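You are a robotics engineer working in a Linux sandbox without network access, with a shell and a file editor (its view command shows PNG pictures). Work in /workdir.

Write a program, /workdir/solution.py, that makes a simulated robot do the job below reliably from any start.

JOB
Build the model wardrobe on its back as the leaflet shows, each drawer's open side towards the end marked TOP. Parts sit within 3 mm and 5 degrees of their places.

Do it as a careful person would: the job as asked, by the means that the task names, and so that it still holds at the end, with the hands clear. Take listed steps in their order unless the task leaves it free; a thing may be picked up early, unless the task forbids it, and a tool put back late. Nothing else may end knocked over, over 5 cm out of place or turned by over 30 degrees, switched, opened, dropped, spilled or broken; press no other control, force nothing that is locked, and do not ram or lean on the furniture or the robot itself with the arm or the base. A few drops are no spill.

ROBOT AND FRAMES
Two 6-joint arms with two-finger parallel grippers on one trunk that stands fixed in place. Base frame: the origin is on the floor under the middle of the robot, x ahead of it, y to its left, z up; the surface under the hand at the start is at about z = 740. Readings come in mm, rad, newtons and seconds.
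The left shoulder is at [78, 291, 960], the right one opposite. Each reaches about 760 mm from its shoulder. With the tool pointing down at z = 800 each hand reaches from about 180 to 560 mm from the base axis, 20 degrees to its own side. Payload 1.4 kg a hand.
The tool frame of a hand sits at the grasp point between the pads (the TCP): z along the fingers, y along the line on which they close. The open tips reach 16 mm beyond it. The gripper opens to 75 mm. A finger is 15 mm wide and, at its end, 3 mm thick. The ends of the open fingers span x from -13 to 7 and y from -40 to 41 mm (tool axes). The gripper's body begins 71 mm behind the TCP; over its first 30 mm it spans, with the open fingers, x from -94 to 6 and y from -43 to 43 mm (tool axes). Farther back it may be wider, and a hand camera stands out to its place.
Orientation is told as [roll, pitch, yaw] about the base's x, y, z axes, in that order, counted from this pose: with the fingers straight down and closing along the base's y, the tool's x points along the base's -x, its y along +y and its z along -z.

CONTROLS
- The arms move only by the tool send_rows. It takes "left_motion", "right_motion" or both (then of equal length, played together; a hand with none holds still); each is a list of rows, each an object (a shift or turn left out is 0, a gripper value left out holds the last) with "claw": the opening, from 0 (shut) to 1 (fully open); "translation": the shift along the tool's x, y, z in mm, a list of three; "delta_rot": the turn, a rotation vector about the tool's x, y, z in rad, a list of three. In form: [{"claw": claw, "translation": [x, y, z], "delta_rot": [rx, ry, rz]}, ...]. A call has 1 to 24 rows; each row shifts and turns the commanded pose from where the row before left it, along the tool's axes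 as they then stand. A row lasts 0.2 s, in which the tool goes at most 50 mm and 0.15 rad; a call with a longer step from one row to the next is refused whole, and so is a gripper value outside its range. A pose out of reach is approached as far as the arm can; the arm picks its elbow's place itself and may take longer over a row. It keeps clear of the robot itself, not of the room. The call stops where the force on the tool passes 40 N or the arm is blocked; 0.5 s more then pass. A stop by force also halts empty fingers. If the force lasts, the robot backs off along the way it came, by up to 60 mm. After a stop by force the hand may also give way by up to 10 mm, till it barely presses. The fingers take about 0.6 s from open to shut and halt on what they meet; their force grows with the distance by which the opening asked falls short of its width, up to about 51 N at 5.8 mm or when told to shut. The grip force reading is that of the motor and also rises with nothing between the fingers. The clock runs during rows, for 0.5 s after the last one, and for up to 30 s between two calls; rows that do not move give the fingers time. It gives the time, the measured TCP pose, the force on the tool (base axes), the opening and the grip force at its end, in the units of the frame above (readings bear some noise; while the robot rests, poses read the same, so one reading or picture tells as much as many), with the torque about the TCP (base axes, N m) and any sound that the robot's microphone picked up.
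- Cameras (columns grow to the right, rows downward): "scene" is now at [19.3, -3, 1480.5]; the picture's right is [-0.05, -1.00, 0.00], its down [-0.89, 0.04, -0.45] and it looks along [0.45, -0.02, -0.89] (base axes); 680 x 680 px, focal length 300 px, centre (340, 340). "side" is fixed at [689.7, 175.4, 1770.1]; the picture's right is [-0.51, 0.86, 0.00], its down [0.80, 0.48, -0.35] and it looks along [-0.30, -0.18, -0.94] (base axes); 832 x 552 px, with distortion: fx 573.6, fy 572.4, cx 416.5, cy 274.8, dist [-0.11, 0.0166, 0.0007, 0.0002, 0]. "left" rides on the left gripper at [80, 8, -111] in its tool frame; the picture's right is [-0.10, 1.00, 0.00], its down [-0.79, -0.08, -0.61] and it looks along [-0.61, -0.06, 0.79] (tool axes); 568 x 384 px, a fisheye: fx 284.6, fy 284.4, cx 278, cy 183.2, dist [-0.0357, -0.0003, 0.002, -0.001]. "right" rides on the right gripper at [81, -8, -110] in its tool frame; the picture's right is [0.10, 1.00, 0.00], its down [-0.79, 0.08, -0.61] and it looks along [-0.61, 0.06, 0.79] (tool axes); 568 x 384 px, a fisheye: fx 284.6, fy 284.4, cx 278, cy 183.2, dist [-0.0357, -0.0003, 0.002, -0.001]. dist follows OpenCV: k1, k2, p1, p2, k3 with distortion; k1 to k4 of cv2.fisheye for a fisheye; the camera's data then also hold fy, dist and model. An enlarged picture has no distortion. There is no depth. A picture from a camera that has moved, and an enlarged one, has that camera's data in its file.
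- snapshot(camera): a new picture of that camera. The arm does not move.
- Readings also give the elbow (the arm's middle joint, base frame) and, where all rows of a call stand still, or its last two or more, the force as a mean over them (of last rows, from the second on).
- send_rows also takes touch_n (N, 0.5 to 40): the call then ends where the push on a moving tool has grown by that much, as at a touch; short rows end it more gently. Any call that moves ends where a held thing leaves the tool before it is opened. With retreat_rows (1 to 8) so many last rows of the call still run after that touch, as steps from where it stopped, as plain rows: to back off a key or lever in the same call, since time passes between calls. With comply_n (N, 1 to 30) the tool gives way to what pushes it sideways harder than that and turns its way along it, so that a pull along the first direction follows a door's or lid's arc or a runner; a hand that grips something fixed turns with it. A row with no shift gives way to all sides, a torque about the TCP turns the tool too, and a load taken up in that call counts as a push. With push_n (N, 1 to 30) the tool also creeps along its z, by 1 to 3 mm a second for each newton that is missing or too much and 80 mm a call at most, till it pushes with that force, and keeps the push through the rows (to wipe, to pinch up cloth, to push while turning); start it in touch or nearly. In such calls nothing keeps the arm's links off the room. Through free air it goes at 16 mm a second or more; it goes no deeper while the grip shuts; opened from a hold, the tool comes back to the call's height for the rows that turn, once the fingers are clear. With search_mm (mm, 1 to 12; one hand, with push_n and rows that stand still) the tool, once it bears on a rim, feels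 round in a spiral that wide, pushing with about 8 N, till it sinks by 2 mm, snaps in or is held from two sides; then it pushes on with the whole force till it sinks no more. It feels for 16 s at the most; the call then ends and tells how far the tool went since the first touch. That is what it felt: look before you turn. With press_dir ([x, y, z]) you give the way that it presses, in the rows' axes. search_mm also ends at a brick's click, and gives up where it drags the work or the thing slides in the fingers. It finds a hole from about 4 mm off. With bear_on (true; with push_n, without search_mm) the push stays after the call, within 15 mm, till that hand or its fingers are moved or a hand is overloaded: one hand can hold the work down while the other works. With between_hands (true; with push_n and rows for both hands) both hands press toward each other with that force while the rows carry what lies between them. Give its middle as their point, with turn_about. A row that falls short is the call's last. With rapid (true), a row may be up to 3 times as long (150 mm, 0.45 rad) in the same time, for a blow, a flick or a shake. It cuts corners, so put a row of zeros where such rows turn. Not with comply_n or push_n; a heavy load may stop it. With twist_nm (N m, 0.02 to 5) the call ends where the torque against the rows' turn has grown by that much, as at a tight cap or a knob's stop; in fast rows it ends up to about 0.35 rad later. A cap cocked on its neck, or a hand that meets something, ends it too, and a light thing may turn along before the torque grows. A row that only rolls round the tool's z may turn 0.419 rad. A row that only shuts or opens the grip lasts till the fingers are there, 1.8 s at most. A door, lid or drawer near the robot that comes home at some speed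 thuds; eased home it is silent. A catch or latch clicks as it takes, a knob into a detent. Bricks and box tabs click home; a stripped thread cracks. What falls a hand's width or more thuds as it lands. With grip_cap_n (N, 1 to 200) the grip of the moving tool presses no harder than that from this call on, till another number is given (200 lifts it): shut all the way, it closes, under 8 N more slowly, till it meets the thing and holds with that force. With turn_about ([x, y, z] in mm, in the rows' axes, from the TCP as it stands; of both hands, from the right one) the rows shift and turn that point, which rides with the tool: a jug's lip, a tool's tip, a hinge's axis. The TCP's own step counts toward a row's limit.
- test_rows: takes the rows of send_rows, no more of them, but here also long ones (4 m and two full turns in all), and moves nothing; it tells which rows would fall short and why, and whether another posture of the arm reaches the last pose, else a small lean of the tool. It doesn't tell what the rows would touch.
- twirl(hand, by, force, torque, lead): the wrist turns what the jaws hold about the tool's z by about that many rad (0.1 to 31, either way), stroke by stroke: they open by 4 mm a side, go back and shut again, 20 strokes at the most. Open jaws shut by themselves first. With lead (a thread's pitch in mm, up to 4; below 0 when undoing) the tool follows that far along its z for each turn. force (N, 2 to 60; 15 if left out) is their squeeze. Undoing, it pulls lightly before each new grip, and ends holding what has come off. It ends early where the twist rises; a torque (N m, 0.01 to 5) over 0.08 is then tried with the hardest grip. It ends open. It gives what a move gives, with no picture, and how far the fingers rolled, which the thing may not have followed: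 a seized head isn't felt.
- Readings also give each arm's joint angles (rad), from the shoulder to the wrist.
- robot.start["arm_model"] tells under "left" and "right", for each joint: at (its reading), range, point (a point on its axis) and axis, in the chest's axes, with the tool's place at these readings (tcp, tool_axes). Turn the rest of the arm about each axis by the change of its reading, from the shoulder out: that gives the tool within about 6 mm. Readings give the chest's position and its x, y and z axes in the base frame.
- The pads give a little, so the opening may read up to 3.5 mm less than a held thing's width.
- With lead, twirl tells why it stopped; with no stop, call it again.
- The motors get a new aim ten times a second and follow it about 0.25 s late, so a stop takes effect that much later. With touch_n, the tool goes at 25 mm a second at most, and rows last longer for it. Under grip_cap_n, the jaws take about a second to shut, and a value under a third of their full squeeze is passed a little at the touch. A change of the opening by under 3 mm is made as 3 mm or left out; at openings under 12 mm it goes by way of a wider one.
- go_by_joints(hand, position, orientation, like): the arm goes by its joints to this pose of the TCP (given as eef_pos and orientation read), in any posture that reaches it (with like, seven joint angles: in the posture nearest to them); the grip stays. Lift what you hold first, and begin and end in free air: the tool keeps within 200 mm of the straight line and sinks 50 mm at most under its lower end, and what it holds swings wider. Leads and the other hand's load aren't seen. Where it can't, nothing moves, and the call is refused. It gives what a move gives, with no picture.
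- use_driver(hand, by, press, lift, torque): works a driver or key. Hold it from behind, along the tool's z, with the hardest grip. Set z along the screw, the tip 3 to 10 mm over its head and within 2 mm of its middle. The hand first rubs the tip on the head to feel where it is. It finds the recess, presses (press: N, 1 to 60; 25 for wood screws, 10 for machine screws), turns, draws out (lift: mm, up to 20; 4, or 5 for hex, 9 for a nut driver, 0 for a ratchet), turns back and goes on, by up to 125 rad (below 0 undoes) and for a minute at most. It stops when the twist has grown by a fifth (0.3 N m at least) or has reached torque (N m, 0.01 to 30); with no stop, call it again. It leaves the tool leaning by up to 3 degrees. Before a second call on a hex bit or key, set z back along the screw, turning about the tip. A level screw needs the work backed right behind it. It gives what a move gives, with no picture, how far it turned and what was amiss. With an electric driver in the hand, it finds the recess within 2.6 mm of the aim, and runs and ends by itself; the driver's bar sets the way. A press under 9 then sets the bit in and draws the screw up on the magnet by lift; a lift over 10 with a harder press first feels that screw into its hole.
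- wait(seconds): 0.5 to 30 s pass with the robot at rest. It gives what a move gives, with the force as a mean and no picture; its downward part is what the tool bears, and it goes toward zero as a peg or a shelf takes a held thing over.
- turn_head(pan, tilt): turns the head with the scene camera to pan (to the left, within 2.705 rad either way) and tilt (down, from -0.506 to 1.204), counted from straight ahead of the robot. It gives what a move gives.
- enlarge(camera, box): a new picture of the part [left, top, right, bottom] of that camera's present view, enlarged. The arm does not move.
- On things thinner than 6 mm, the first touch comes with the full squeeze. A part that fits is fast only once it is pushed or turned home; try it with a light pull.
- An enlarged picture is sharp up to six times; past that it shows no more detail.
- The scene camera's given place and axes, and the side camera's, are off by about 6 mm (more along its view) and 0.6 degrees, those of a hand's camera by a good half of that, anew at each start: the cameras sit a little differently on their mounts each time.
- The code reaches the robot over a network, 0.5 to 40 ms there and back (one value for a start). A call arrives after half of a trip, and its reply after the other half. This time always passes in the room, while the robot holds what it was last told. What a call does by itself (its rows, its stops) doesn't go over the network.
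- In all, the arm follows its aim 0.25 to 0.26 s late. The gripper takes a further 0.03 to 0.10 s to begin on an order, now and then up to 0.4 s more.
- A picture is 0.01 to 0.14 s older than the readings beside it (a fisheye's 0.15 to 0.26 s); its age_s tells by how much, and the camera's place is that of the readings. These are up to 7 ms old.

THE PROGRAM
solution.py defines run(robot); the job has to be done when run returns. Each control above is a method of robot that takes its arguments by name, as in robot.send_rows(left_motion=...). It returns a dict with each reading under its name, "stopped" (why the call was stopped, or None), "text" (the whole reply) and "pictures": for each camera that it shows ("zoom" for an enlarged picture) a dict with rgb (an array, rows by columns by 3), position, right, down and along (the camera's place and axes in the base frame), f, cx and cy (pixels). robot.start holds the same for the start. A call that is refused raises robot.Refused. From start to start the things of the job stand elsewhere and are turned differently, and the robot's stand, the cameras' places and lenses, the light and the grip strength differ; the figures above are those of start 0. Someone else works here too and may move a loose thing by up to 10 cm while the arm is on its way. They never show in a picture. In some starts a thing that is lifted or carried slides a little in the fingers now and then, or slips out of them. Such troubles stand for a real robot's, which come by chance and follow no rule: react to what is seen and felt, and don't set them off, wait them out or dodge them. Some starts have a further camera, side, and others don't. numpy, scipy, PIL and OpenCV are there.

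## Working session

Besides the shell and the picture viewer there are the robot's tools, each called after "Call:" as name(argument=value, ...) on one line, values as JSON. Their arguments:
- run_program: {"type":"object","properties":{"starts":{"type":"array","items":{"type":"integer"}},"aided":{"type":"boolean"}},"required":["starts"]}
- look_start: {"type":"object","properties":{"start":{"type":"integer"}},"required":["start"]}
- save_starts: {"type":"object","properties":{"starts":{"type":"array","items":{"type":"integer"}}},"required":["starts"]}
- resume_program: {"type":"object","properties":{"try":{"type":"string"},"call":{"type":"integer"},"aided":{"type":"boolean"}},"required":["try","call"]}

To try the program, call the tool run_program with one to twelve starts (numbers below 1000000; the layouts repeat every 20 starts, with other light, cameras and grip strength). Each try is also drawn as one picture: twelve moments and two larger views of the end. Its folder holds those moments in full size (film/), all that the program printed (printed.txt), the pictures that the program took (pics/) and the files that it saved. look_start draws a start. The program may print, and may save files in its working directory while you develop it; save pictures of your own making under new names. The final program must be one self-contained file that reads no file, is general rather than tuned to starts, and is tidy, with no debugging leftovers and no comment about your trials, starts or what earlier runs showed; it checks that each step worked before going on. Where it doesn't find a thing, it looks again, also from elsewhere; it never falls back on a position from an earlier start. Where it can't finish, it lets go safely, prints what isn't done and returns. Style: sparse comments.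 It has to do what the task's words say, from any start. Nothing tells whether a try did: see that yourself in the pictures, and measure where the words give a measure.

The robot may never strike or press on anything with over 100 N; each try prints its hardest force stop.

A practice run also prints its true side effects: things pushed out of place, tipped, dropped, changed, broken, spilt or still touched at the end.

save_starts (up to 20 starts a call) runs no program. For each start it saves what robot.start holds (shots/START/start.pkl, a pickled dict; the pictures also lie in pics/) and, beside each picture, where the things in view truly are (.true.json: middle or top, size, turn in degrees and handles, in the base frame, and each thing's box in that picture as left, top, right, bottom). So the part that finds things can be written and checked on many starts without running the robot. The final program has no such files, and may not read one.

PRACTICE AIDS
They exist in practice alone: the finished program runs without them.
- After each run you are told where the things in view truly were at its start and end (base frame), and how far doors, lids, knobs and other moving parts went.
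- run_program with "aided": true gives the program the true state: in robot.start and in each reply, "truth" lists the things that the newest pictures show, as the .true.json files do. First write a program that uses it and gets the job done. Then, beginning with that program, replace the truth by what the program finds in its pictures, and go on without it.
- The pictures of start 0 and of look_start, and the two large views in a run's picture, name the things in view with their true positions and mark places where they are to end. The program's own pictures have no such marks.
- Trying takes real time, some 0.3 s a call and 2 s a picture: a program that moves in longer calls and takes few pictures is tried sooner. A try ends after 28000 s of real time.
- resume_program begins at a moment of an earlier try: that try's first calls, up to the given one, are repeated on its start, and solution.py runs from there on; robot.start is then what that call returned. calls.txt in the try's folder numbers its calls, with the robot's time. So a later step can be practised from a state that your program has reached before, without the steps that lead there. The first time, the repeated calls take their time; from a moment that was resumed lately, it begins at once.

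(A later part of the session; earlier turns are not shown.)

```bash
        side = int(np.clip(np.ptp(uv, axis=0).max() + 10, 114, 680))
        left, top = np.clip((uv.min(0) + uv.max(0) - side) / 2, 0, 680 - side).astype(int).tolist()
        picture = self.robot.enlarge(camera="scene", box=[left, top, left + side, top + side])["pictures"]["zoom"]
        self.head.local = camera_pose(picture)
        return View(picture, self.eye)

    def tiles(self):
        ys = np.linspace(REGION[2], REGION[3], 4)
        return [self.overhead(np.array(list(itertools.product(xs, (y0 - 15, y1 + 15), (TABLE, TABLE + 70)))))
                for xs in ((REGION[0], 560), (440, REGION[1])) for y0, y1 in zip(ys, ys[1:])]

    def in_view(self, views):
        def shows(view, part):
            uv = view.project(part.corners())
            return (uv.max(0) > 0).all() and (uv.min(0) < view.size).all()
        return [p for p in self.parts if any(shows(v, p) for v in views)]

    def adjust(self, views, loose=None, **options):
        """Fit all that the views show; loose widens the play of what may have moved."""
        wanted = self.in_view(views)
        spread = {p: p.play for p in wanted} | (loose or {})
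        prior = {p: p.expected() for p in spread if isinstance(p, Part)}
        return Fit(views, wanted, self.bodies(), spread, prior, **options)

    def hunt(self, views, frame, spread, reach=30):
        """Search for one frame by the edges that move with it."""
        wanted = [p for p in self.in_view(views) if any((frame in p.chain()) != (frame in v.frame.chain()) for v in views)]
        search(views, wanted, self.bodies(), {frame: spread}, self.rng, reach)

    def observe(self, arm, points, loose=None, learn=False):
        """Look with the head and the hand, and bring the hand and all that is in view up to date."""
        loose = loose or {}
        top, own = self.overhead(points), arm.view()
        doubt = np.repeat(np.linalg.norm(arm.drift.predict(arm.read)[1].reshape(2, 3), axis=1) / 1.4, 3)
        before = {f: f.local for f in self.parts + [arm.hand]}
        best = None
        for effort in range(int(learn or bool(loose)), 4):
            for frame, T in before.items():
                frame.local = T
            if effort > 1 and self.back in self.in_view([top]):
                self.hunt([top], self.back, sigma((4, 4, 0.01), (0.01, 0.01, 1.5)))
            if effort > 1 or doubt[0] > 3:
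                self.hunt([own.halved()], arm.hand, np.maximum(doubt * 0.7, sigma(3, 1) * (effort - 1)), 45)
            if effort > 0:
                self.hunt([own], arm.hand, sigma(1.8, 0.5))
                for part in set(loose) | ({arm.held} - {None} if effort > 1 else set()):
                    self.hunt([top, own], part, loose.get(part, JUST_GRIPPED) * max(effort - 1, 1))
            play = {arm.held: JUST_GRIPPED} if arm.held and effort > 1 else {}
            fit = self.adjust([top, own], play | loose | {arm.hand: sigma(3, 1)})
            shares = [fit.support(view=top)[0], fit.support(view=own)[0]] + [fit.support(p)[0] for p in [arm.held] if p]
            if best is None or sum(shares) > best[0] + 0.02:
                best = sum(shares), fit, {f: f.local for f in before}
            if min(shares) > 0.72:
                break
        _, fit, poses = best
        for frame, T in poses.items():
            frame.local = T
        share, found = fit.support(view=own)
        sure = share > 0.55 and found > 60
        dev.observed(self, arm, fit, top, own, effort, before)  # dev
        if not sure:
            arm.hand.local = before[arm.hand]
            raise Trouble("the hand camera's picture doesn't match the bench")
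        arm.sighted(learn)
        return fit

    def calibrate(self, arm):
        """Find where the camera sits on the hand, by the open fingers in its picture."""
        tips, mount = Frame(np.eye(4), arm.hand, FINGERTIPS), arm.eye.local
        view = arm.view()
        search([view], [tips], [tips], {arm.eye: sigma(2.5, 0.3)}, self.rng)
        fit = Fit([view], [tips], [tips], {arm.eye: sigma(3, 0.35)}, {arm.eye: mount})
        arm.calibrated = fit.support()[0] > 0.6
        dev.log("mount", arm.side, fit.support(), offset(mount, arm.eye.local))  # dev
        if not arm.calibrated:
            arm.eye.local = mount

    def tint(self, views, part, points):
        """How yellow the part looks at some points of its own."""
        points, values = apply(part.world, points), []
        for view in views:
            uv = view.project(points)
            uv = uv[view.inside(uv) & ~hidden(view.frame.world[:3, 3], points, self.bodies())]
            _, green, blue = view.picture["rgb"][tuple(uv.round().astype(int).T[::-1])].astype(float).T
            values.extend((green - blue) / (green + blue + 1))
        return np.median(values) if values else np.nan

    def has_handle(self, views, part):
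        """Whether a brass handle stands where the model has it."""
        top = part.height - 14
        y, reach = (-17.5, 22) if part.name == "door" else (0, 13)
        xs = np.linspace(-reach, reach, 7)
        handle = [(x, y + dy, part.height) for x in xs for dy in (-1.5, 1.5)]
        face = [(x * 2.4, dy, top) for x in xs[[0, 1, 5, 6]] for dy in (-10, 0, 10)]
        return self.tint(views, part, handle) > self.tint(views, part, face) + 0.06

    def discover(self, views, root, yaws, cell, tries=3, region=REGION):
        """Put root where the views show it with all that hangs on it; tells whether they do."""
        group = [p for p in self.parts if root in p.chain()]
        others = [b for b in self.bodies() if b not in group]
        kept, best = root.local, None
        tall = root.name.endswith("rack")
        for T in Survey(views, region, others, cell).spot(root, group[tall:], tries, yaws):
            root.local = T
            spread = {root: sigma((3, 3, 0.3 if self.back else 4), (0.3, 0.3, 1.5))}
            search(views, group, self.bodies(), spread, self.rng, 14)
            share, found = Fit(views, group, self.bodies(), spread).support()
            if root.name in HANDLED and not self.has_handle(views, root):
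                continue
            if share > 0.55 and found > 25 and (best is None or share > best[0]):
                best = share, root.local
        root.local = best[1] if best else kept
        dev.log("discover", root.name, best and best[0], root.local[:3, 3], heading(root.local) / DEG)  # dev
        return best is not None

    def add(self, views, name, yaws, cell, tries=3):
        root = Part(name, flat(0, 0, TABLE)).lay(None, TABLE)
        group = [root] + [Part(kind, flat(*at), root) for kind, *at in RACKED.get(name, [])]
        for part in group[1:]:
            part.seat, part.play = part.local, RACKED_PLAY
        self.parts += group
        if self.discover(views, root, yaws, cell, tries):
            return root
        del self.parts[-len(group):]

    def take_stock(self):
        """Find every part that is not yet known; tells which are still missing."""
        views, turn, missing = self.tiles(), (-np.pi, np.pi), []

        def need(name, count, *how):
            lacking = count - sum(p.name == name for p in self.parts)
            found = [self.add(views, name, *how) for _ in range(lacking)]
            missing.extend([name] * found.count(None))
            return found

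        need("left rack", 1, (-0.4, 0.4), 4)
        need("right rack", 1, (-0.4, 0.4), 4)
        for back in need("back", 1, turn, 3):
            if back:
                self.back = back
                roots = {p: sigma((20, 20, 0.01), (0.002, 0.002, 5)) for p in self.parts if p.parent is None}
                self.adjust(views, roots | {self.eye: sigma(6, 0.6)})
        need("stand", 1, (-0.5, 0.5), 2)
        need("door", 2, turn, 3, 8)
        for drawer in need("drawer", 3, (0, np.pi), 2, 6):
            if drawer:
                self.tell_facing(views, drawer)
        self.adjust(views)
        for part in self.parts:
            if part.name in RACKED:
                part.local, part.play = part.expected(), FIXED
        return missing

    def tell_facing(self, views, drawer):
        """Settle which side of a drawer is open, if one of its sides shows well enough."""
        start, counts = drawer.local, []
        for turn in (0, np.pi):
            drawer.local = start @ flat(0, 0, 0, turn)
            share, found = Fit(views, [drawer], self.bodies(), {drawer: sigma(0.3, 0.3)}).support()
            counts.append((found / max(share, 0.01), found, drawer.local))
        shut, shown = sorted(counts, key=lambda c: c[0])
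        more = shown[0] - shut[0]
        share = (shown[1] - shut[1]) / max(more, 1)
        dev.log("facing", more, share)  # dev
        if more >= 20 and not 0.3 < share < 0.55:
            drawer.local, drawer.facing_known = (shown if share > 0.4 else shut)[2], True
        else:
            drawer.local = start
EOF
cat > src/g_plan.py <<'EOF'


# ---------------------------------------------------------------- grips and routes

CRUISE = TABLE + 106
Grip = collections.namedtuple("Grip", "arm tool width cost")


def opening(width):
    return round(min(width + 19, OPEN))


def parting(width):
    return round(min(width + 11, OPEN))


@functools.cache
def holds(name):
    """Tool poses in a part's frame by which it can be held, each with the width gripped and a cost."""
    length, width, height = np.diff(SHAPES[name].hull, axis=0)[0]
    if name == "drawer":
        ways = [((0, 0, height - 11.5), turn, 31.8 if turn else 7.5, 3.0 * turn) for turn in (0, 1)]
    elif name == "door":
        ways = [((0, -17.45, height - 11.5), 0, 7.5, 0.0)]
    else:
        tip = -3 if name == "rail" else height - (28 if height > 60 else 24)
        ways = [((u, 0, tip), 0, width, abs(u) / 18) for u in (0, -10, 10, -25, 25, -45, 45) if abs(u) < length / 4]
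    found = []
    for (point, turn, across, cost), flip, lean in itertools.product(ways, (0, 2), range(-60, 61, 10)):
        tool = pose(r=(0, 0, (turn + flip) * ACROSS)) @ pose(r=(0, lean * DEG, 0)) @ DOWN
        tips = apply(tool, [(-4.5, 0, 16), (7, 0, 16), (-1, 0, 9)])
        tool[:3, 3] = point - np.r_[tips[2, :2], tips[:2, 2].min()]
        found.append((tool, across, cost + (lean / 14) ** 2))
    return found


def lifted(tool, lowest):
    """The tool raised until what lies lowest below it is at cruising height."""
    return shifted(tool, UP * max(CRUISE - lowest, 0))


def strain(arm, *tools):
    """A cost for coming near the joints' limits."""
    room = min(arm.linkage.room(T) for T in tools)
    return np.inf if room < 0.1 else 12 * max(0.35 - room, 0)


def strain_at(grip, where):
    tool = where @ grip.tool
    return strain(grip.arm, tool, lifted(tool, where[2, 3]))


def sweep(arm, A, B, early=0.0):
    """Poses from A to B that swing the wrist round the shoulder and turn the tool about the vertical."""
    link = arm.linkage
    a, b = link.angles(A), link.angles(B)
    D = B[:3, :3] @ A[:3, :3].T
    guess = b[0] + b[5] - a[0] - a[5]
    turn = guess + wrap(np.arctan2(D[1, 0] - D[0, 1], D[0, 0] + D[1, 1]) - guess)
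    ends = [apply(T, link.wrist) - link.base for T in (A, B)]
    polar = np.array([(np.hypot(x, y), np.arctan2(y, x), z) for x, y, z in ends])
    count = int(max(np.linalg.norm(ends[1] - ends[0]) / 28, abs(turn) / 0.09, np.linalg.norm(rotvec(D)) / 0.09)) + 2
    path = []
    for s in ease(count):
        t = s + early * s * (1 - s)
        T = flat(0, 0, 0, turn * t) @ blend(A, flat(0, 0, 0, -turn) @ B, t)
        radius, swing, z = polar[0] + s * (polar[1] - polar[0])
        T[:3, 3] = link.base + [radius * np.cos(swing), radius * np.sin(swing), z] - T[:3, :3] @ link.wrist
        path.append(T)
    return path


def straight(A, B, pace=22.0):
    return [blend(A, B, s) for s in ease(int(np.linalg.norm(offset(A, B)[:3]) / pace) + 1)]


class Planner:
    def __init__(self, bench):
        self.bench = bench

    def room_for(self, grip, part, where, gap):
        """How clear the open hand is of everything when it holds the part at where."""
        points, margins = hand_skin(gap)
        points = apply(where @ grip.tool, points)
        ghost = Frame(where, shape=part.shape)
        free = clearance(points, margins, self.bench.obstacles(part), 6)
        return min(free, 4 + clearance(points, margins - 3, [ghost]), (points[:, 2] - margins).min() - TABLE + 4)

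    def grips(self, part, places, gap_for, among=None):
        """The grips that work at one of the places, cheapest first, each with its best place."""
        among = among or [Grip(arm, *hold) for arm in self.bench.arms for hold in holds(part.name)]
        rated = [(grip.cost + strain_at(grip, where), k, j) for k, grip in enumerate(among) for j, where in enumerate(places)]
        found = []
        for cost, k, j in sorted(r for r in rated if r[0] < np.inf):
            grip = among[k]
            if sum(g.arm is grip.arm and g.tool[:3, 1] @ grip.tool[:3, 1] > 0.9 for g, _ in found) < 8:
                room = self.room_for(grip, part, places[j], gap_for(grip.width))
                if room > 1:
                    found.append((grip._replace(cost=cost + (6 - room) / 2), places[j]))
        return sorted(found, key=lambda f: f[0].cost)

    def goals(self, part, place):
        where = self.bench.back.world @ place
        return [where] + [where @ flat(0, 0, 0, np.pi)] * (part.name in REVERSIBLE)

    def direct(self, part, place):
        """The cheapest grip that takes the part from where it is to its place."""
        goals, best = self.goals(part, place), None
        every = [Grip(arm, *hold) for arm in self.bench.arms for hold in holds(part.name)]
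        rated = [(g.cost + strain_at(g, part.world) + strain_at(g, goal), k, j)
                 for k, g in enumerate(every) for j, goal in enumerate(goals)]
        for cost, k, j in sorted(rated):
            if cost >= (best.cost if best else np.inf):
                break
            grip = every[k]
            room = min(self.room_for(grip, part, part.world, opening(grip.width)),
                       self.room_for(grip, part, goals[j], parting(grip.width)))
            if room > 1 and (best is None or cost + (6 - room) / 2 < best.cost):
                best = grip._replace(cost=cost + (6 - room) / 2)
        return best

    def rests(self, part):
        """Free spots where the part can stand while the grip on it is changed."""
        bench, yaws = self.bench, np.arange(0, 360, 15) * DEG
        if part.name in HANDLED:
            spots = [flat(x, y, TABLE, a) for x in (255, 295, 380, 460) for y in range(-470, 471, 45) for a in yaws[::2]]
        else:
            spots = [bench.back.world @ flat(x, y, DECK, a) for x in (-40, 0, 40) for y in (-40, 10, 50) for a in yaws]
        return [T for T in spots if part.name in HANDLED or self.stands_firm(part, T)]

    def stands_firm(self, part, where):
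        ends = apply(inv(self.bench.back.world) @ where, [(s * part.length / 2, 0, 0) for s in (-0.6, 0.6)])
        return np.abs(ends[:, :2]).max() < 98 and np.abs(ends[:, 1] - DIVIDER_Y).min() > 12

    def via_rest(self, part, place, firsts):
        """The cheapest of the first grips with a spot from which a second grip reaches the place."""
        seconds = [g for g, _ in self.grips(part, self.goals(part, place), parting)]
        if not firsts or not seconds:
            return None
        options = []
        for spot in self.rests(part):
            pair = [min((g.cost + strain_at(g, spot), k) for k, g in enumerate(few(gs))) for gs in (firsts, seconds)]
            options.append((pair[0][0] + pair[1][0], few(firsts)[pair[0][1]], few(seconds)[pair[1][1]], spot))
        others = self.bench.obstacles(part, *[self.bench.back] * (part.name not in HANDLED))
        shell, best = skin([part.shape.hull], 12), None
        for cost, first, second, spot in sorted(options, key=lambda o: o[0]):
            if cost >= (best[0] if best else np.inf):
                break
            space = clearance(apply(spot, shell), np.zeros(len(shell)), others, 30)
            if space > 10 and min(self.room_for(g, part, spot, opening(g.width)) for g in (first, second)) > 3:
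                cost += (30 - space) / 10
                best = min(best or (np.inf,), (cost, first, spot), key=lambda o: o[0])
        return best

    def first_grip(self, part, place):
        direct = self.direct(part, place)
        if direct and direct.cost < 9:
            return direct
        staged = self.via_rest(part, place, [g for g, _ in self.grips(part, [part.world], opening)])
        if staged and (not direct or staged[0] + 5 < direct.cost):
            return staged[1]._replace(cost=staged[0] + 5)
        return direct

    def route(self, arm, goal, gap):
        """A path up, across and down that keeps the hand and its load clear."""
        start, part = arm.hand.local, arm.held
        points, margins = hand_skin(gap)
        if part:
            shell = apply(part.local, skin([part.shape.hull], 15))
            points, margins = np.r_[points, shell], np.r_[margins, np.full(len(shell), 9.0)]
        others, best = self.bench.obstacles(part), None
        ends = [lifted(T, apply(T, points)[:, 2].min()) for T in (start, goal)]
        for rise, early in itertools.product(((0, 0), (70, 0), (0, 70), (70, 70)), (0, -1, 1)):
            A, B = (shifted(T, UP * h) for T, h in zip(ends, rise))
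            across = sweep(arm, A, B, early)
            reach = min(arm.linkage.room(T) for T in [A] + across)
            free = min(clearance(apply(T, points), margins, others, 3) for T in across[:-1])
            worth = min(free, 100 * reach + 5)
            if best is None or worth > best[0]:
                best = worth, [start] + straight(start, A) + across + straight(B, goal)
            if worth >= 3:
                break
        if best[0] < -6:
            raise Trouble("there is no clear way for the hand")
        return best[1]


def few(grips):
    """The three cheapest grips of each hand and way round."""
    kept = []
    for grip in grips:
        if sum(g.arm is grip.arm and g.tool[:3, 1] @ grip.tool[:3, 1] > 0.9 for g in kept) < 3:
            kept.append(grip)
    return kept
EOF
sed -i 's/^import functools$/import collections\nimport functools/' src/a_geom.py
cat > dev/devtools.py <<'EOF'


import os, pickle, time
np.set_printoptions(suppress=True, precision=2, linewidth=220, legacy="1.25")
class Dev:
    def __init__(s): s.f=None; s.n=0; s.t0=time.time(); s.calls=0; s.save=True; s.opts={}
    def log(s,*a):
        if s.f is None: s.f=open('log.txt','a',buffering=1)
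        print('%4d %4.0f %3.0f'%(s.calls,time.time()-s.t0,time.process_time()),*[round(float(x),2) if isinstance(x,(float,np.floating)) else np.round(x,2) if isinstance(x,tuple) else x for x in a],file=s.f)
    def draw(s,view,fit):
        im=view.picture['rgb'][:,:,::-1].copy()
        for p in fit.probes:
            if p.view is view:
                shift=p.linearise([])[0]; miss,worth=p.match(shift,1.0)
                for uv,m,w in zip(p.uv+shift[:,None]*p.normal,miss,worth):
                    cv2.circle(im,tuple(np.round(uv*16).astype(int)),14,(0,255,0) if abs(m)<1 and w>0.1 else (0,0,255),-1,cv2.LINE_AA,4)
        return cv2.resize(im,(680,680))
    def observed(s,bench,arm,fit,top,own,effort,before):
        d=offset(before[arm.hand],arm.hand.local)*[1,1,1,57.3,57.3,57.3]
        s.log('   obs e%d top %.2f own %.2f/%d'%(effort,fit.support(view=top)[0],*fit.support(view=own)),'held %.2f/%d'%fit.support(arm.held) if arm.held else '','dh',d.round(1),(twist(inv(before[arm.held])@arm.held.local)*[1,1,1,57.3,57.3,57.3]).round(1) if arm.held else '')
        if s.save: cv2.imwrite('o%04d.jpg'%s.calls,np.hstack([s.draw(top,fit),s.draw(own,fit)]),[cv2.IMWRITE_JPEG_QUALITY,80])
    def checkpoint(s,job,tag):
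        class P(pickle.Pickler):
            def persistent_id(_,o):
                if isinstance(o,Counted): return 'robot'
                for k in('FIXED','LYING','RACKED_PLAY','SEATED_PLAY','GRIPPED','JUST_GRIPPED'):
                    if o is globals().get(k): return k
                if isinstance(o,Shape):
                    for k,v in SHAPES.items():
                        if v is o: return 'S'+k
                if isinstance(o,type) and globals().get(o.__name__) is o and o.__module__==Dev.__module__: return o.__name__
        with open('ck%04d.pkl'%s.calls,'wb') as f: P(f).dump(job)
        s.log('CHECKPOINT',tag)
    def load(s,path,robot):
        class U(pickle.Unpickler):
            def persistent_load(_,k): return robot if k=='robot' else globals()[k] if k in globals() else SHAPES[k[1:]]
        return U(open(path,'rb')).load()
dev=Dev()
class Counted:
    def __init__(s,robot): s._r=robot; s.start=robot.start; s.Refused=robot.Refused
    def __getattr__(s,k):
        f=getattr(s._r,k)
        def call(**kw):
            dev.calls+=1; r=f(**kw); s.last=r
            if r.get('stopped'): dev.log('STOPPED',r['stopped'])
            snd=[l for l in r.get('text','').split('\n') if 'sound' in l.lower() or 'hear' in l.lower()]
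            if snd: dev.log('SOUND',snd)
            return r
        return call
_run=run
def run(robot):
    import traceback,json
    robot=Counted(robot); cfg=json.load(open('/workdir/dev/cfg.json')); dev.opts=cfg
    try:
        if cfg.get('resume') and robot.start['time']>1:
            dev.calls=int(cfg['resume'][-8:-4]); job=dev.load(cfg['resume'],robot); job.build()
        else: _run(robot)
    except BaseException as e:
        dev.log(traceback.format_exc()); print('CRASH',repr(e)[:300])
EOF
cat > src/h_job.py <<'EOF'


# ---------------------------------------------------------------- the job

class Mouth:
    """The opening that a part goes into, seen from the end that goes in first.

    Its x runs from that end to the other, and its z is nought at the opening's edge.
    """

    def __init__(self, bench, part, place, end):
        self.bench, self.part, self.length = bench, part, part.length
        self.corner = flat(end * part.length / 2, 0, 0, np.pi * (end > 0))
        self.depth = (DECK if part.name.endswith("side") else RIM) - place[2, 3]
        self.local = shifted(place, UP * self.depth) @ self.corner
        seated = [p for p in bench.parts if p.place is not None and p.name.endswith(("side", "floor", "roof", "divider"))]
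        self.walls = []
        for x in (0, part.length):
            point = apply(self.local, (x, 0, -1))
            near = [p for p in seated if box_distance(apply(inv(p.place), [point]), p.shape.hull[None])[0] < 1.5]
            self.walls.append(near[0] if near and not part.name.endswith("side") else None)

    def frame(self):
        return self.bench.back.world @ self.local

    def strays(self):
        """How far each end of the opening lies from its drawn place."""
        out = np.zeros((2, 3))
        for k, wall in enumerate(self.walls):
            if wall:
                point = (k * self.length, 0, 0)
                out[k] = apply(inv(self.local) @ wall.local @ inv(wall.place) @ self.local, point) - point
        return out * [1, self.part.name not in HANDLED, 0]

    def ends(self):
        """Where the two lower ends of the part are, each from its end of the opening."""
        T = inv(self.frame()) @ self.part.world @ self.corner
        return apply(T, [(0, 0, 0), (self.length, 0, 0)]) - [(0, 0, 0), (self.length, 0, 0)] - self.strays()

    def pose(self, inset, first, second, aside=(0.0, 0.0)):
        """The part's pose with its ends at these heights."""
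        a, b = self.strays()[:, 1] + aside
        turn = pose(r=(0, 0, (b - a) / self.length)) @ pose(r=(0, np.arcsin((first - second) / self.length), 0))
        return self.frame() @ pose((inset, a, first)) @ turn @ inv(self.corner)


class Job:
    def __init__(self, robot):
        self.robot, self.bench = robot, Bench(robot)
        self.planner = Planner(self.bench)
        self.active, self.done = None, 0

    # ---- moving about

    def park(self, arm):
        y = 520 if arm.side == "left" else -560
        arm.follow(self.planner.route(arm, flat(250, y, 1000) @ DOWN, round(arm.gap)))
        self.active = None

    def travel(self, arm, goal, gap=None):
        if self.active not in (None, arm):
            self.park(self.active)
        self.active = arm
        if gap is not None and abs(gap - arm.gap) > 2:
            arm.grip(gap)
        arm.follow(self.planner.route(arm, goal, round(arm.gap)))
        self.check_hold(arm)

    def check_hold(self, arm):
        if arm.held and arm.gap < max(arm.held_width - 4.5, 1.0):
            raise Trouble(f"the {arm.held.name} slipped from the fingers")

    def look_at_build(self, arm, loose=None, learn=False):
        points = apply(self.bench.back.world, list(itertools.product((-128, 128), (-115, 115), (10, 80))))
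        return self.bench.observe(arm, points, loose, learn)

    def look_at(self, arm, part, loose=None, learn=False):
        return self.bench.observe(arm, part.corners(), loose, learn)

    def warm_up(self, arm):
        """Calibrate the hand and its camera over the back panel."""
        x, y = self.bench.back.world[:2, 3]
        side = 1 if arm.side == "left" else -1
        for dy, z, yaw in ((60, 170, 0), (30, 130, -50), (90, 140, 25)):
            self.travel(arm, flat(min(x, 390), y + side * dy, TABLE + z, side * yaw * DEG) @ DOWN, OPEN)
            if not arm.calibrated:
                self.bench.calibrate(arm)
            self.look_at_build(arm, learn=True)

    def draw_near(self):
        """Hook a groove with the shut fingers and pull the back panel within easy reach."""
        bench, back = self.bench, self.bench.back
        racks = [p.world[1, 3] for p in bench.parts if p.name.endswith("rack")]
        goal = np.array([348.0, np.mean(racks), TABLE])
        for _ in range(4):
            pull = goal - back.world[:3, 3]
            dev.log("pull", pull, heading(back.world) / DEG)  # dev
            if pull[0] > -14:
                return
            hooks = [back.world @ flat(0, 0, 0, k * ACROSS) @ flat(-(SIDE_Y if k % 2 else END_X), 0, BED + 17.5) for k in range(4)]
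            hook = min(hooks, key=lambda T: T[0, 3])
            arm = self.active or bench.arms[0]
            hook = inv(back.world) @ hook @ flat(0, 0, 0, -ACROSS if arm.side == "left" else ACROSS) @ DOWN
            self.travel(arm, shifted(back.world @ hook, UP * 40), 0)
            for height in (12, 10, 0):
                self.look_at_build(arm, learn=True)
                arm.line(shifted(back.world @ hook, UP * height), 6)
            self.look_at_build(arm)
            dev.log("hook", offset(back.world @ hook, arm.hand.local))  # dev
            start, kept = arm.hand.local, back.local
            arm.line(shifted(back.world @ hook, pull * (1 + 10 / np.linalg.norm(pull))), 5)
            dev.log("pulled", arm.force, offset(start, arm.hand.local), offset(arm.read, arm.command))  # dev
            back.local = shifted(kept, (arm.hand.local[:3, 3] - start[:3, 3]) * [1, 1, 0])
            arm.relax()
            arm.line(shifted(arm.hand.local, UP * 45))
            self.find_build()

    def find_build(self):
        bench, back = self.bench, self.bench.back
        views = [bench.overhead(apply(back.world, list(itertools.product((-150, 150), (-140, 140), (0, 80)))))]
        for spread in (3, 10):
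            bench.hunt(views, back, sigma((spread, spread, 0.01), (0.01, 0.01, spread / 3)), 45)
            fit = bench.adjust(views, {back: sigma((10, 10, 0.05), (0.02, 0.02, 3))})
            if fit.support(back)[0] > 0.75:
                return
        if self.active and not self.active.held:
            self.park(self.active)
        if not bench.discover(bench.tiles(), back, (-np.pi, np.pi), 3):
            raise Trouble("the back panel is not to be seen")

    # ---- picking up and setting down

    def pick(self, part, grip):
        arm, bench = grip.arm, self.bench
        if not arm.drift.marks:
            self.warm_up(arm)
        planned = part.world
        rise = part.world[2, 3] + part.height - (part.world @ grip.tool)[2, 3] + 16
        self.travel(arm, shifted(part.world @ grip.tool, UP * (rise + 35)), opening(grip.width))
        loose = {part: sigma((4, 4, 0.1), (0.02, 0.02, 2))} if part.play is LYING else None
        for height in (rise + 8, 0, 0, 0, 0):
            fit = self.look_at(arm, part, loose, learn=height > 0)
            loose = None
            miss = offset(arm.hand.local, part.world @ grip.tool)
            dev.log("pick", part.name, height, fit.support(part), miss * [1, 1, 1, 57, 57, 57])  # dev
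            if fit.support(part)[0] < 0.5 or np.linalg.norm(offset(planned, part.world)[:3]) > 20:
                raise Trouble(f"the {part.name} is not where it was")
            if np.abs(miss / sigma((2, 2, 1.5), 1)).max() < 1:
                break
            arm.line(shifted(part.world @ grip.tool, UP * height), 8, persist=abs(miss[2]) < 5)
        arm.relax()
        arm.grip(0)
        dev.log("gripped", arm.gap)  # dev
        if not grip.width - 4.5 < arm.gap < grip.width + 2:
            raise Trouble(f"the fingers missed the {part.name}")
        level = part.world[2, 3]
        part.hang_on(arm.hand)
        part.local = centred(part.local, grip.tool)
        part.play, part.seat, part.place = GRIPPED, None, None
        arm.held, arm.held_width = part, grip.width
        arm.line(shifted(arm.hand.local, UP * 20), 5)
        arm.line(shifted(arm.hand.local, UP * max(CRUISE - 15 - part.world[2, 3], 5)))
        self.check_hold(arm)
        fit = self.look_at(arm, part, {part: JUST_GRIPPED}, learn=True)
        dev.log("lifted", fit.support(part), twist(part.local @ grip.tool) * [1, 1, 1, 57, 57, 57])  # dev
        if fit.support(part)[0] < 0.5:
            raise Trouble(f"the {part.name} is not seen in the hand")

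    def bring(self, arm, where, pace=4.0, persist=True):
        arm.line(where @ inv(arm.held.local), pace, persist)
        self.check_hold(arm)

    def let_go(self, arm):
        part = arm.held
        arm.relax()
        part.hang_on(None)
        arm.held = None
        arm.grip(parting(arm.held_width))
        top = part.corners()[:, 2].max()
        arm.line(shifted(arm.hand.local, UP * (top + 16 + 22 - arm.hand.local[2, 3])), 8)

    def set_down(self, arm, spot):
        part = arm.held
        self.travel(arm, shifted(spot, UP * 25) @ inv(part.local))
        self.look_at(arm, part, learn=True)
        for height in (4, -2, -2, -2.5, -3):
            self.bring(arm, shifted(spot, UP * height), 4, persist=height < 0)
            self.look_at(arm, part)
            miss = twist(inv(spot) @ part.world)
            dev.log("set down", height, miss * [1, 1, 1, 57, 57, 57])  # dev
            if miss[2] < 0.7 and np.abs(miss[3:5]).max() < 1.5 * DEG:
                break
        self.let_go(arm)
        part.lay(None, spot[2, 3])
        part.local = part.expected()

    # ---- putting in

    def gate(self, arm, mouth, above, below, watch, passed):
        """Line the watched ends up at above, then go to below, until the part has passed."""
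        for attempt in range(10):
            for _ in range(4):
                self.bring(arm, mouth.pose(*above))
                self.look_at_build(arm)
                ends = mouth.ends()
                dev.log("above", above, ends.ravel(), arm.force)  # dev
                if np.abs(ends[watch, 1]).max() < 0.45 + 0.05 * attempt:
                    break
            for push in range(2):
                self.bring(arm, mouth.pose(*below), 2)
                self.look_at_build(arm)
                ends = mouth.ends()
                dev.log("below", below, ends.ravel(), arm.force)  # dev
                if passed(ends):
                    return
        raise Trouble(f"the {mouth.part.name} doesn't go in")

    def insert(self, arm, place):
        part, bench = arm.held, self.bench
        mouths = [Mouth(bench, part, place, end) for end in (-1, 1)]
        mouth = min(mouths, key=lambda m: self.awkwardness(arm, m))
        grooved = part.name.endswith("side")
        inset = 4 if grooved or part.name in HANDLED else 5.5
        self.travel(arm, mouth.pose(inset, 22, 30) @ inv(part.local))
        self.look_at_build(arm, {part: JUST_GRIPPED}, learn=True)
        dev.log("hover", mouth.ends().ravel())  # dev
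        floor = -mouth.depth
        if grooved:
            self.gate(arm, mouth, (inset, 2, 8), (inset, -3.5, 3), [0], lambda e: e[0, 2] < -1.5)
            self.gate(arm, mouth, (-1, -3.5, 2), (-0.5, floor - 1, floor - 1), [1], lambda e: e[:, 2].max() < floor + 1)
        else:
            self.bring(arm, mouth.pose(inset, 5, 14), 5, False)
            self.look_at_build(arm)
            self.gate(arm, mouth, (inset, -5, 5), (-1.5, -5, 5), [0], lambda e: e[0, 0] < 1.2 and e[0, 2] < -1.5)
            self.gate(arm, mouth, (-1.5, -5, 2), (-1, -7, -4), [1], lambda e: e[:, 2].max() < -1.5)
            for height in np.arange(floor + 9, -10, 20)[::-1]:
                self.bring(arm, mouth.pose(0, height, height), 5, False)
                self.look_at_build(arm)
                dev.log("down", height, mouth.ends().ravel(), arm.force)  # dev
            self.gate(arm, mouth, (0, floor + 8, floor + 8), (0, floor - 2, floor - 2), [], lambda e: e[:, 2].max() < floor + 1)
        self.let_go(arm)
        part.hang_on(bench.back)
        part.seat = part.place = place
        part.play = SEATED_PLAY

    def awkwardness(self, arm, mouth):
        tool = mouth.pose(5, 20, 30) @ inv(arm.held.local)
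        lean = np.arccos(-tool[2, 2])
        return strain(arm, tool) + lean

    def check_seated(self, arm, part):
        fit = self.look_at_build(arm, {part: sigma((1.5, 1, 2), (2, 1, 0.5))}, learn=True)
        miss = twist(inv(part.place) @ part.local)
        dev.log("SEATED", part.name, fit.support(part), miss * [1, 1, 1, 57, 57, 57])  # dev
        return fit.support(part)[0] > 0.5 and np.abs(miss / sigma(2, 3)).max() < 1

    def fit_in(self, name, place):
        planner, bench = self.planner, self.bench
        for _ in range(3):
            plans = [(p, planner.first_grip(p, place)) for p in bench.parts if p.name == name and p.place is None]
            part, grip = min(((p, g) for p, g in plans if g), key=lambda o: o[1].cost)
            dev.log("PLAN", name, grip.arm.side, grip.cost, grip.tool[:3, 3], grip.tool[:3, 2], grip.tool[:3, 1])  # dev
            self.pick(part, grip)
            dev.checkpoint(self, "picked " + name)  # dev
            arm = grip.arm
            now = Grip(arm, inv(part.local), grip.width, 0.0)
            fitting = planner.grips(part, planner.goals(part, place), parting, [now])
            if fitting:
                self.insert(arm, inv(bench.back.world) @ fitting[0][1])
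                return self.check_seated(arm, part)
            self.set_down(arm, planner.via_rest(part, place, [now])[2])

    def prepare(self):
        bench = self.bench
        for arm in bench.arms:
            self.park(arm)
        bench.face_table()
        missing = bench.take_stock()
        dev.log("missing", missing)  # dev
        self.warm_up(bench.arms[0])
        self.draw_near()

    def build(self):
        while self.done < dev.opts.get("upto", len(STEPS)):
            dev.checkpoint(self, STEPS[self.done][0])  # dev
            self.fit_in(*STEPS[self.done])
            self.done += 1
        self.park(self.active)


def centred(held, tool):
    """A part's pose in the hand once the shut fingers have squared it up between them."""
    miss = twist(held @ tool) * [1, 0, 1, 0, 1, 0]
    return pose(miss[:3], miss[3:]) @ inv(tool)


def run(robot):
    job = Job(robot)
    job.prepare()
    job.build()
EOF
sed -i 's/np.abs(ends\[watch, 1\]).max() </np.abs(ends[watch, 1]).max(initial=0) </' src/h_job.py
echo '{"upto":2}' > dev/cfg.json; dev/build.sh dev/devtools.py
```

```text
1633 solution.py
```

Call:
run_program(starts=[0,1])

```text
start 0: the program ran to its end; ended at 271 s after 226 calls; force stops 0; side effects: none; picture: runs/011_start0/film.png
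truly, at the start (base frame, mm): grooved back panel middle [381.0, -9.0, 747.0], turned -90.0 degrees; hanging bay side middle [413.0, 145.0, 782.0], turned -90.0 degrees; drawer bay side middle [413.0, -225.0, 782.0], turned -90.0 degrees; model floor board middle [413.0, 185.0, 782.0], turned -90.0 degrees; model roof board middle [413.0, 225.0, 782.0], turned -90.0 degrees; model divider middle [413.0, -185.0, 782.0], turned -90.0 degrees; model clothes rail middle [415.0, 414.0, 762.0], turned -90.0 degrees; long model shelf middle [337.0, 265.0, 774.0], turned -90.0 degrees; long model shelf middle [489.0, 265.0, 774.0], turned -90.0 degrees; short model shelf middle [340.0, -265.0, 774.0], turned -90.0 degrees; short model shelf middle [486.0, -265.0, 774.0], turned -90.0 degrees; short model shelf middle [340.0, -305.0, 774.0], turned -90.0 degrees; short model shelf middle [486.0, -305.0, 774.0], turned -90.0 degrees; model drawer insert middle [367.0, -440.0, 776.0], turned 172.0 degrees; model drawer insert middle [606.0, -302.0, 776.0], turned -42.0 degrees; model drawer insert middle [533.0, -402.0, 776.0], turned 132.0 degrees
truly, at the end (base frame, mm): grooved back panel middle [360.0, -15.0, 747.0], turned -87.0 degrees; hanging bay side middle [354.0, 92.0, 782.0], turned -87.0 degrees; drawer bay side middle [364.0, -122.0, 782.0], turned -87.0 degrees; model floor board middle [413.0, 185.0, 782.0], turned -90.0 degrees; model roof board middle [413.0, 225.0, 782.0], turned -90.0 degrees; model divider middle [413.0, -185.0, 782.0], turned -90.0 degrees; model clothes rail middle [415.0, 414.0, 762.0], turned -90.0 degrees; long model shelf middle [337.0, 265.0, 774.0], turned -90.0 degrees; long model shelf middle [489.0, 265.0, 774.0], turned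 -90.0 degrees; short model shelf middle [340.0, -265.0, 774.0], turned -90.0 degrees; short model shelf middle [486.0, -265.0, 774.0], turned -90.0 degrees; short model shelf middle [340.0, -305.0, 774.0], turned -90.0 degrees; short model shelf middle [486.0, -305.0, 774.0], turned -90.0 degrees; model drawer insert middle [367.0, -440.0, 776.0], turned 172.0 degrees; model drawer insert middle [606.0, -302.0, 776.0], turned -42.0 degrees; model drawer insert middle [533.0, -402.0, 776.0], turned 132.0 degrees

start 1: the program ran to its end; ended at 261 s after 213 calls; force stops 0; side effects: none; picture: runs/011_start1/film.png
truly, at the start (base frame, mm): grooved back panel middle [439.0, -18.0, 747.0], turned -93.0 degrees; hanging bay side middle [463.0, 145.0, 782.0], turned -90.0 degrees; drawer bay side middle [463.0, -225.0, 782.0], turned -90.0 degrees; model floor board middle [463.0, 185.0, 782.0], turned -90.0 degrees; model roof board middle [463.0, 225.0, 782.0], turned -90.0 degrees; model divider middle [463.0, -185.0, 782.0], turned -90.0 degrees; model clothes rail middle [465.0, 414.0, 762.0], turned -90.0 degrees; long model shelf middle [387.0, 265.0, 774.0], turned -90.0 degrees; long model shelf middle [539.0, 265.0, 774.0], turned -90.0 degrees; short model shelf middle [390.0, -265.0, 774.0], turned -90.0 degrees; short model shelf middle [536.0, -265.0, 774.0], turned -90.0 degrees; short model shelf middle [390.0, -305.0, 774.0], turned -90.0 degrees; short model shelf middle [536.0, -305.0, 774.0], turned -90.0 degrees; model drawer insert middle [328.0, -390.0, 776.0], turned -14.0 degrees; model drawer insert middle [297.0, -496.0, 776.0], turned -133.0 degrees; model drawer insert middle [621.0, -510.0, 776.0],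 turned 111.0 degrees
truly, at the end (base frame, mm): grooved back panel middle [364.0, -24.0, 747.0], turned -90.0 degrees; hanging bay side middle [365.0, 84.0, 782.0], turned -90.0 degrees; drawer bay side middle [364.0, -131.0, 782.0], turned -90.0 degrees; model floor board middle [463.0, 185.0, 782.0], turned -90.0 degrees; model roof board middle [463.0, 225.0, 782.0], turned -90.0 degrees; model divider middle [463.0, -185.0, 782.0], turned -90.0 degrees; model clothes rail middle [465.0, 414.0, 762.0], turned -90.0 degrees; long model shelf middle [387.0, 265.0, 774.0], turned -90.0 degrees; long model shelf middle [539.0, 265.0, 774.0], turned -90.0 degrees; short model shelf middle [390.0, -265.0, 774.0], turned -90.0 degrees; short model shelf middle [536.0, -265.0, 774.0], turned -90.0 degrees; short model shelf middle [390.0, -305.0, 774.0], turned -90.0 degrees; short model shelf middle [536.0, -305.0, 774.0], turned -90.0 degrees; model drawer insert middle [328.0, -390.0, 776.0], turned -14.0 degrees; model drawer insert middle [297.0, -496.0, 776.0], turned -133.0 degrees; model drawer insert middle [621.0, -510.0, 776.0], turned 111.0 degrees
```

```bash
cd /workdir && ls && ls src dev runs && wc -l src/*.py dev/*.py && cat dev/cfg.json && cat dev/build.sh
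```

```text
dev
pics
runs
shots
solution.py
src
start0
dev:
an1.py
an2.py
an3.py
an4.py
base0.py
build.sh
cfg.json
det1.py
devtools.py
exp1.py
exp2.py
exp3.py
geo1.py
geo2.py
geo3.py
kin0.py
lib.py
mont.py
planes.py
rect.py
tips.py

runs:
002_start0
003_start9
004_start0
005_start0
006_start0
007_start0
008_start0
008_start21
009_start0
009_start21
010_start11
010_start14
010_start16
010_start2
010_start5
010_start9
011_start0
011_start1

src:
a_geom.py
b_vision.py
c_model.py
d_kin.py
e_arm.py
f_bench.py
g_plan.py
h_job.py
   238 src/a_geom.py
   281 src/b_vision.py
   111 src/c_model.py
    72 src/d_kin.py
   148 src/e_arm.py
   230 src/f_bench.py
   194 src/g_plan.py
   300 src/h_job.py
    23 dev/an1.py
    17 dev/an2.py
     7 dev/an3.py
    32 dev/an4.py
    29 dev/base0.py
    21 dev/det1.py
    59 dev/devtools.py
    34 dev/exp1.py
    37 dev/exp2.py
    14 dev/exp3.py
    17 dev/geo1.py
    35 dev/geo2.py
    19 dev/geo3.py
    51 dev/kin0.py
    38 dev/lib.py
     9 dev/mont.py
    38 dev/planes.py
    33 dev/rect.py
    19 dev/tips.py
  2106 total
{"upto":2}
#!/bin/bash
# usage: build.sh [extra files]
cd /workdir; cat src/*.py "$@" > solution.py; python3 -c "import ast;ast.parse(open('/workdir/solution.py').read())" && wc -l solution.py
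```

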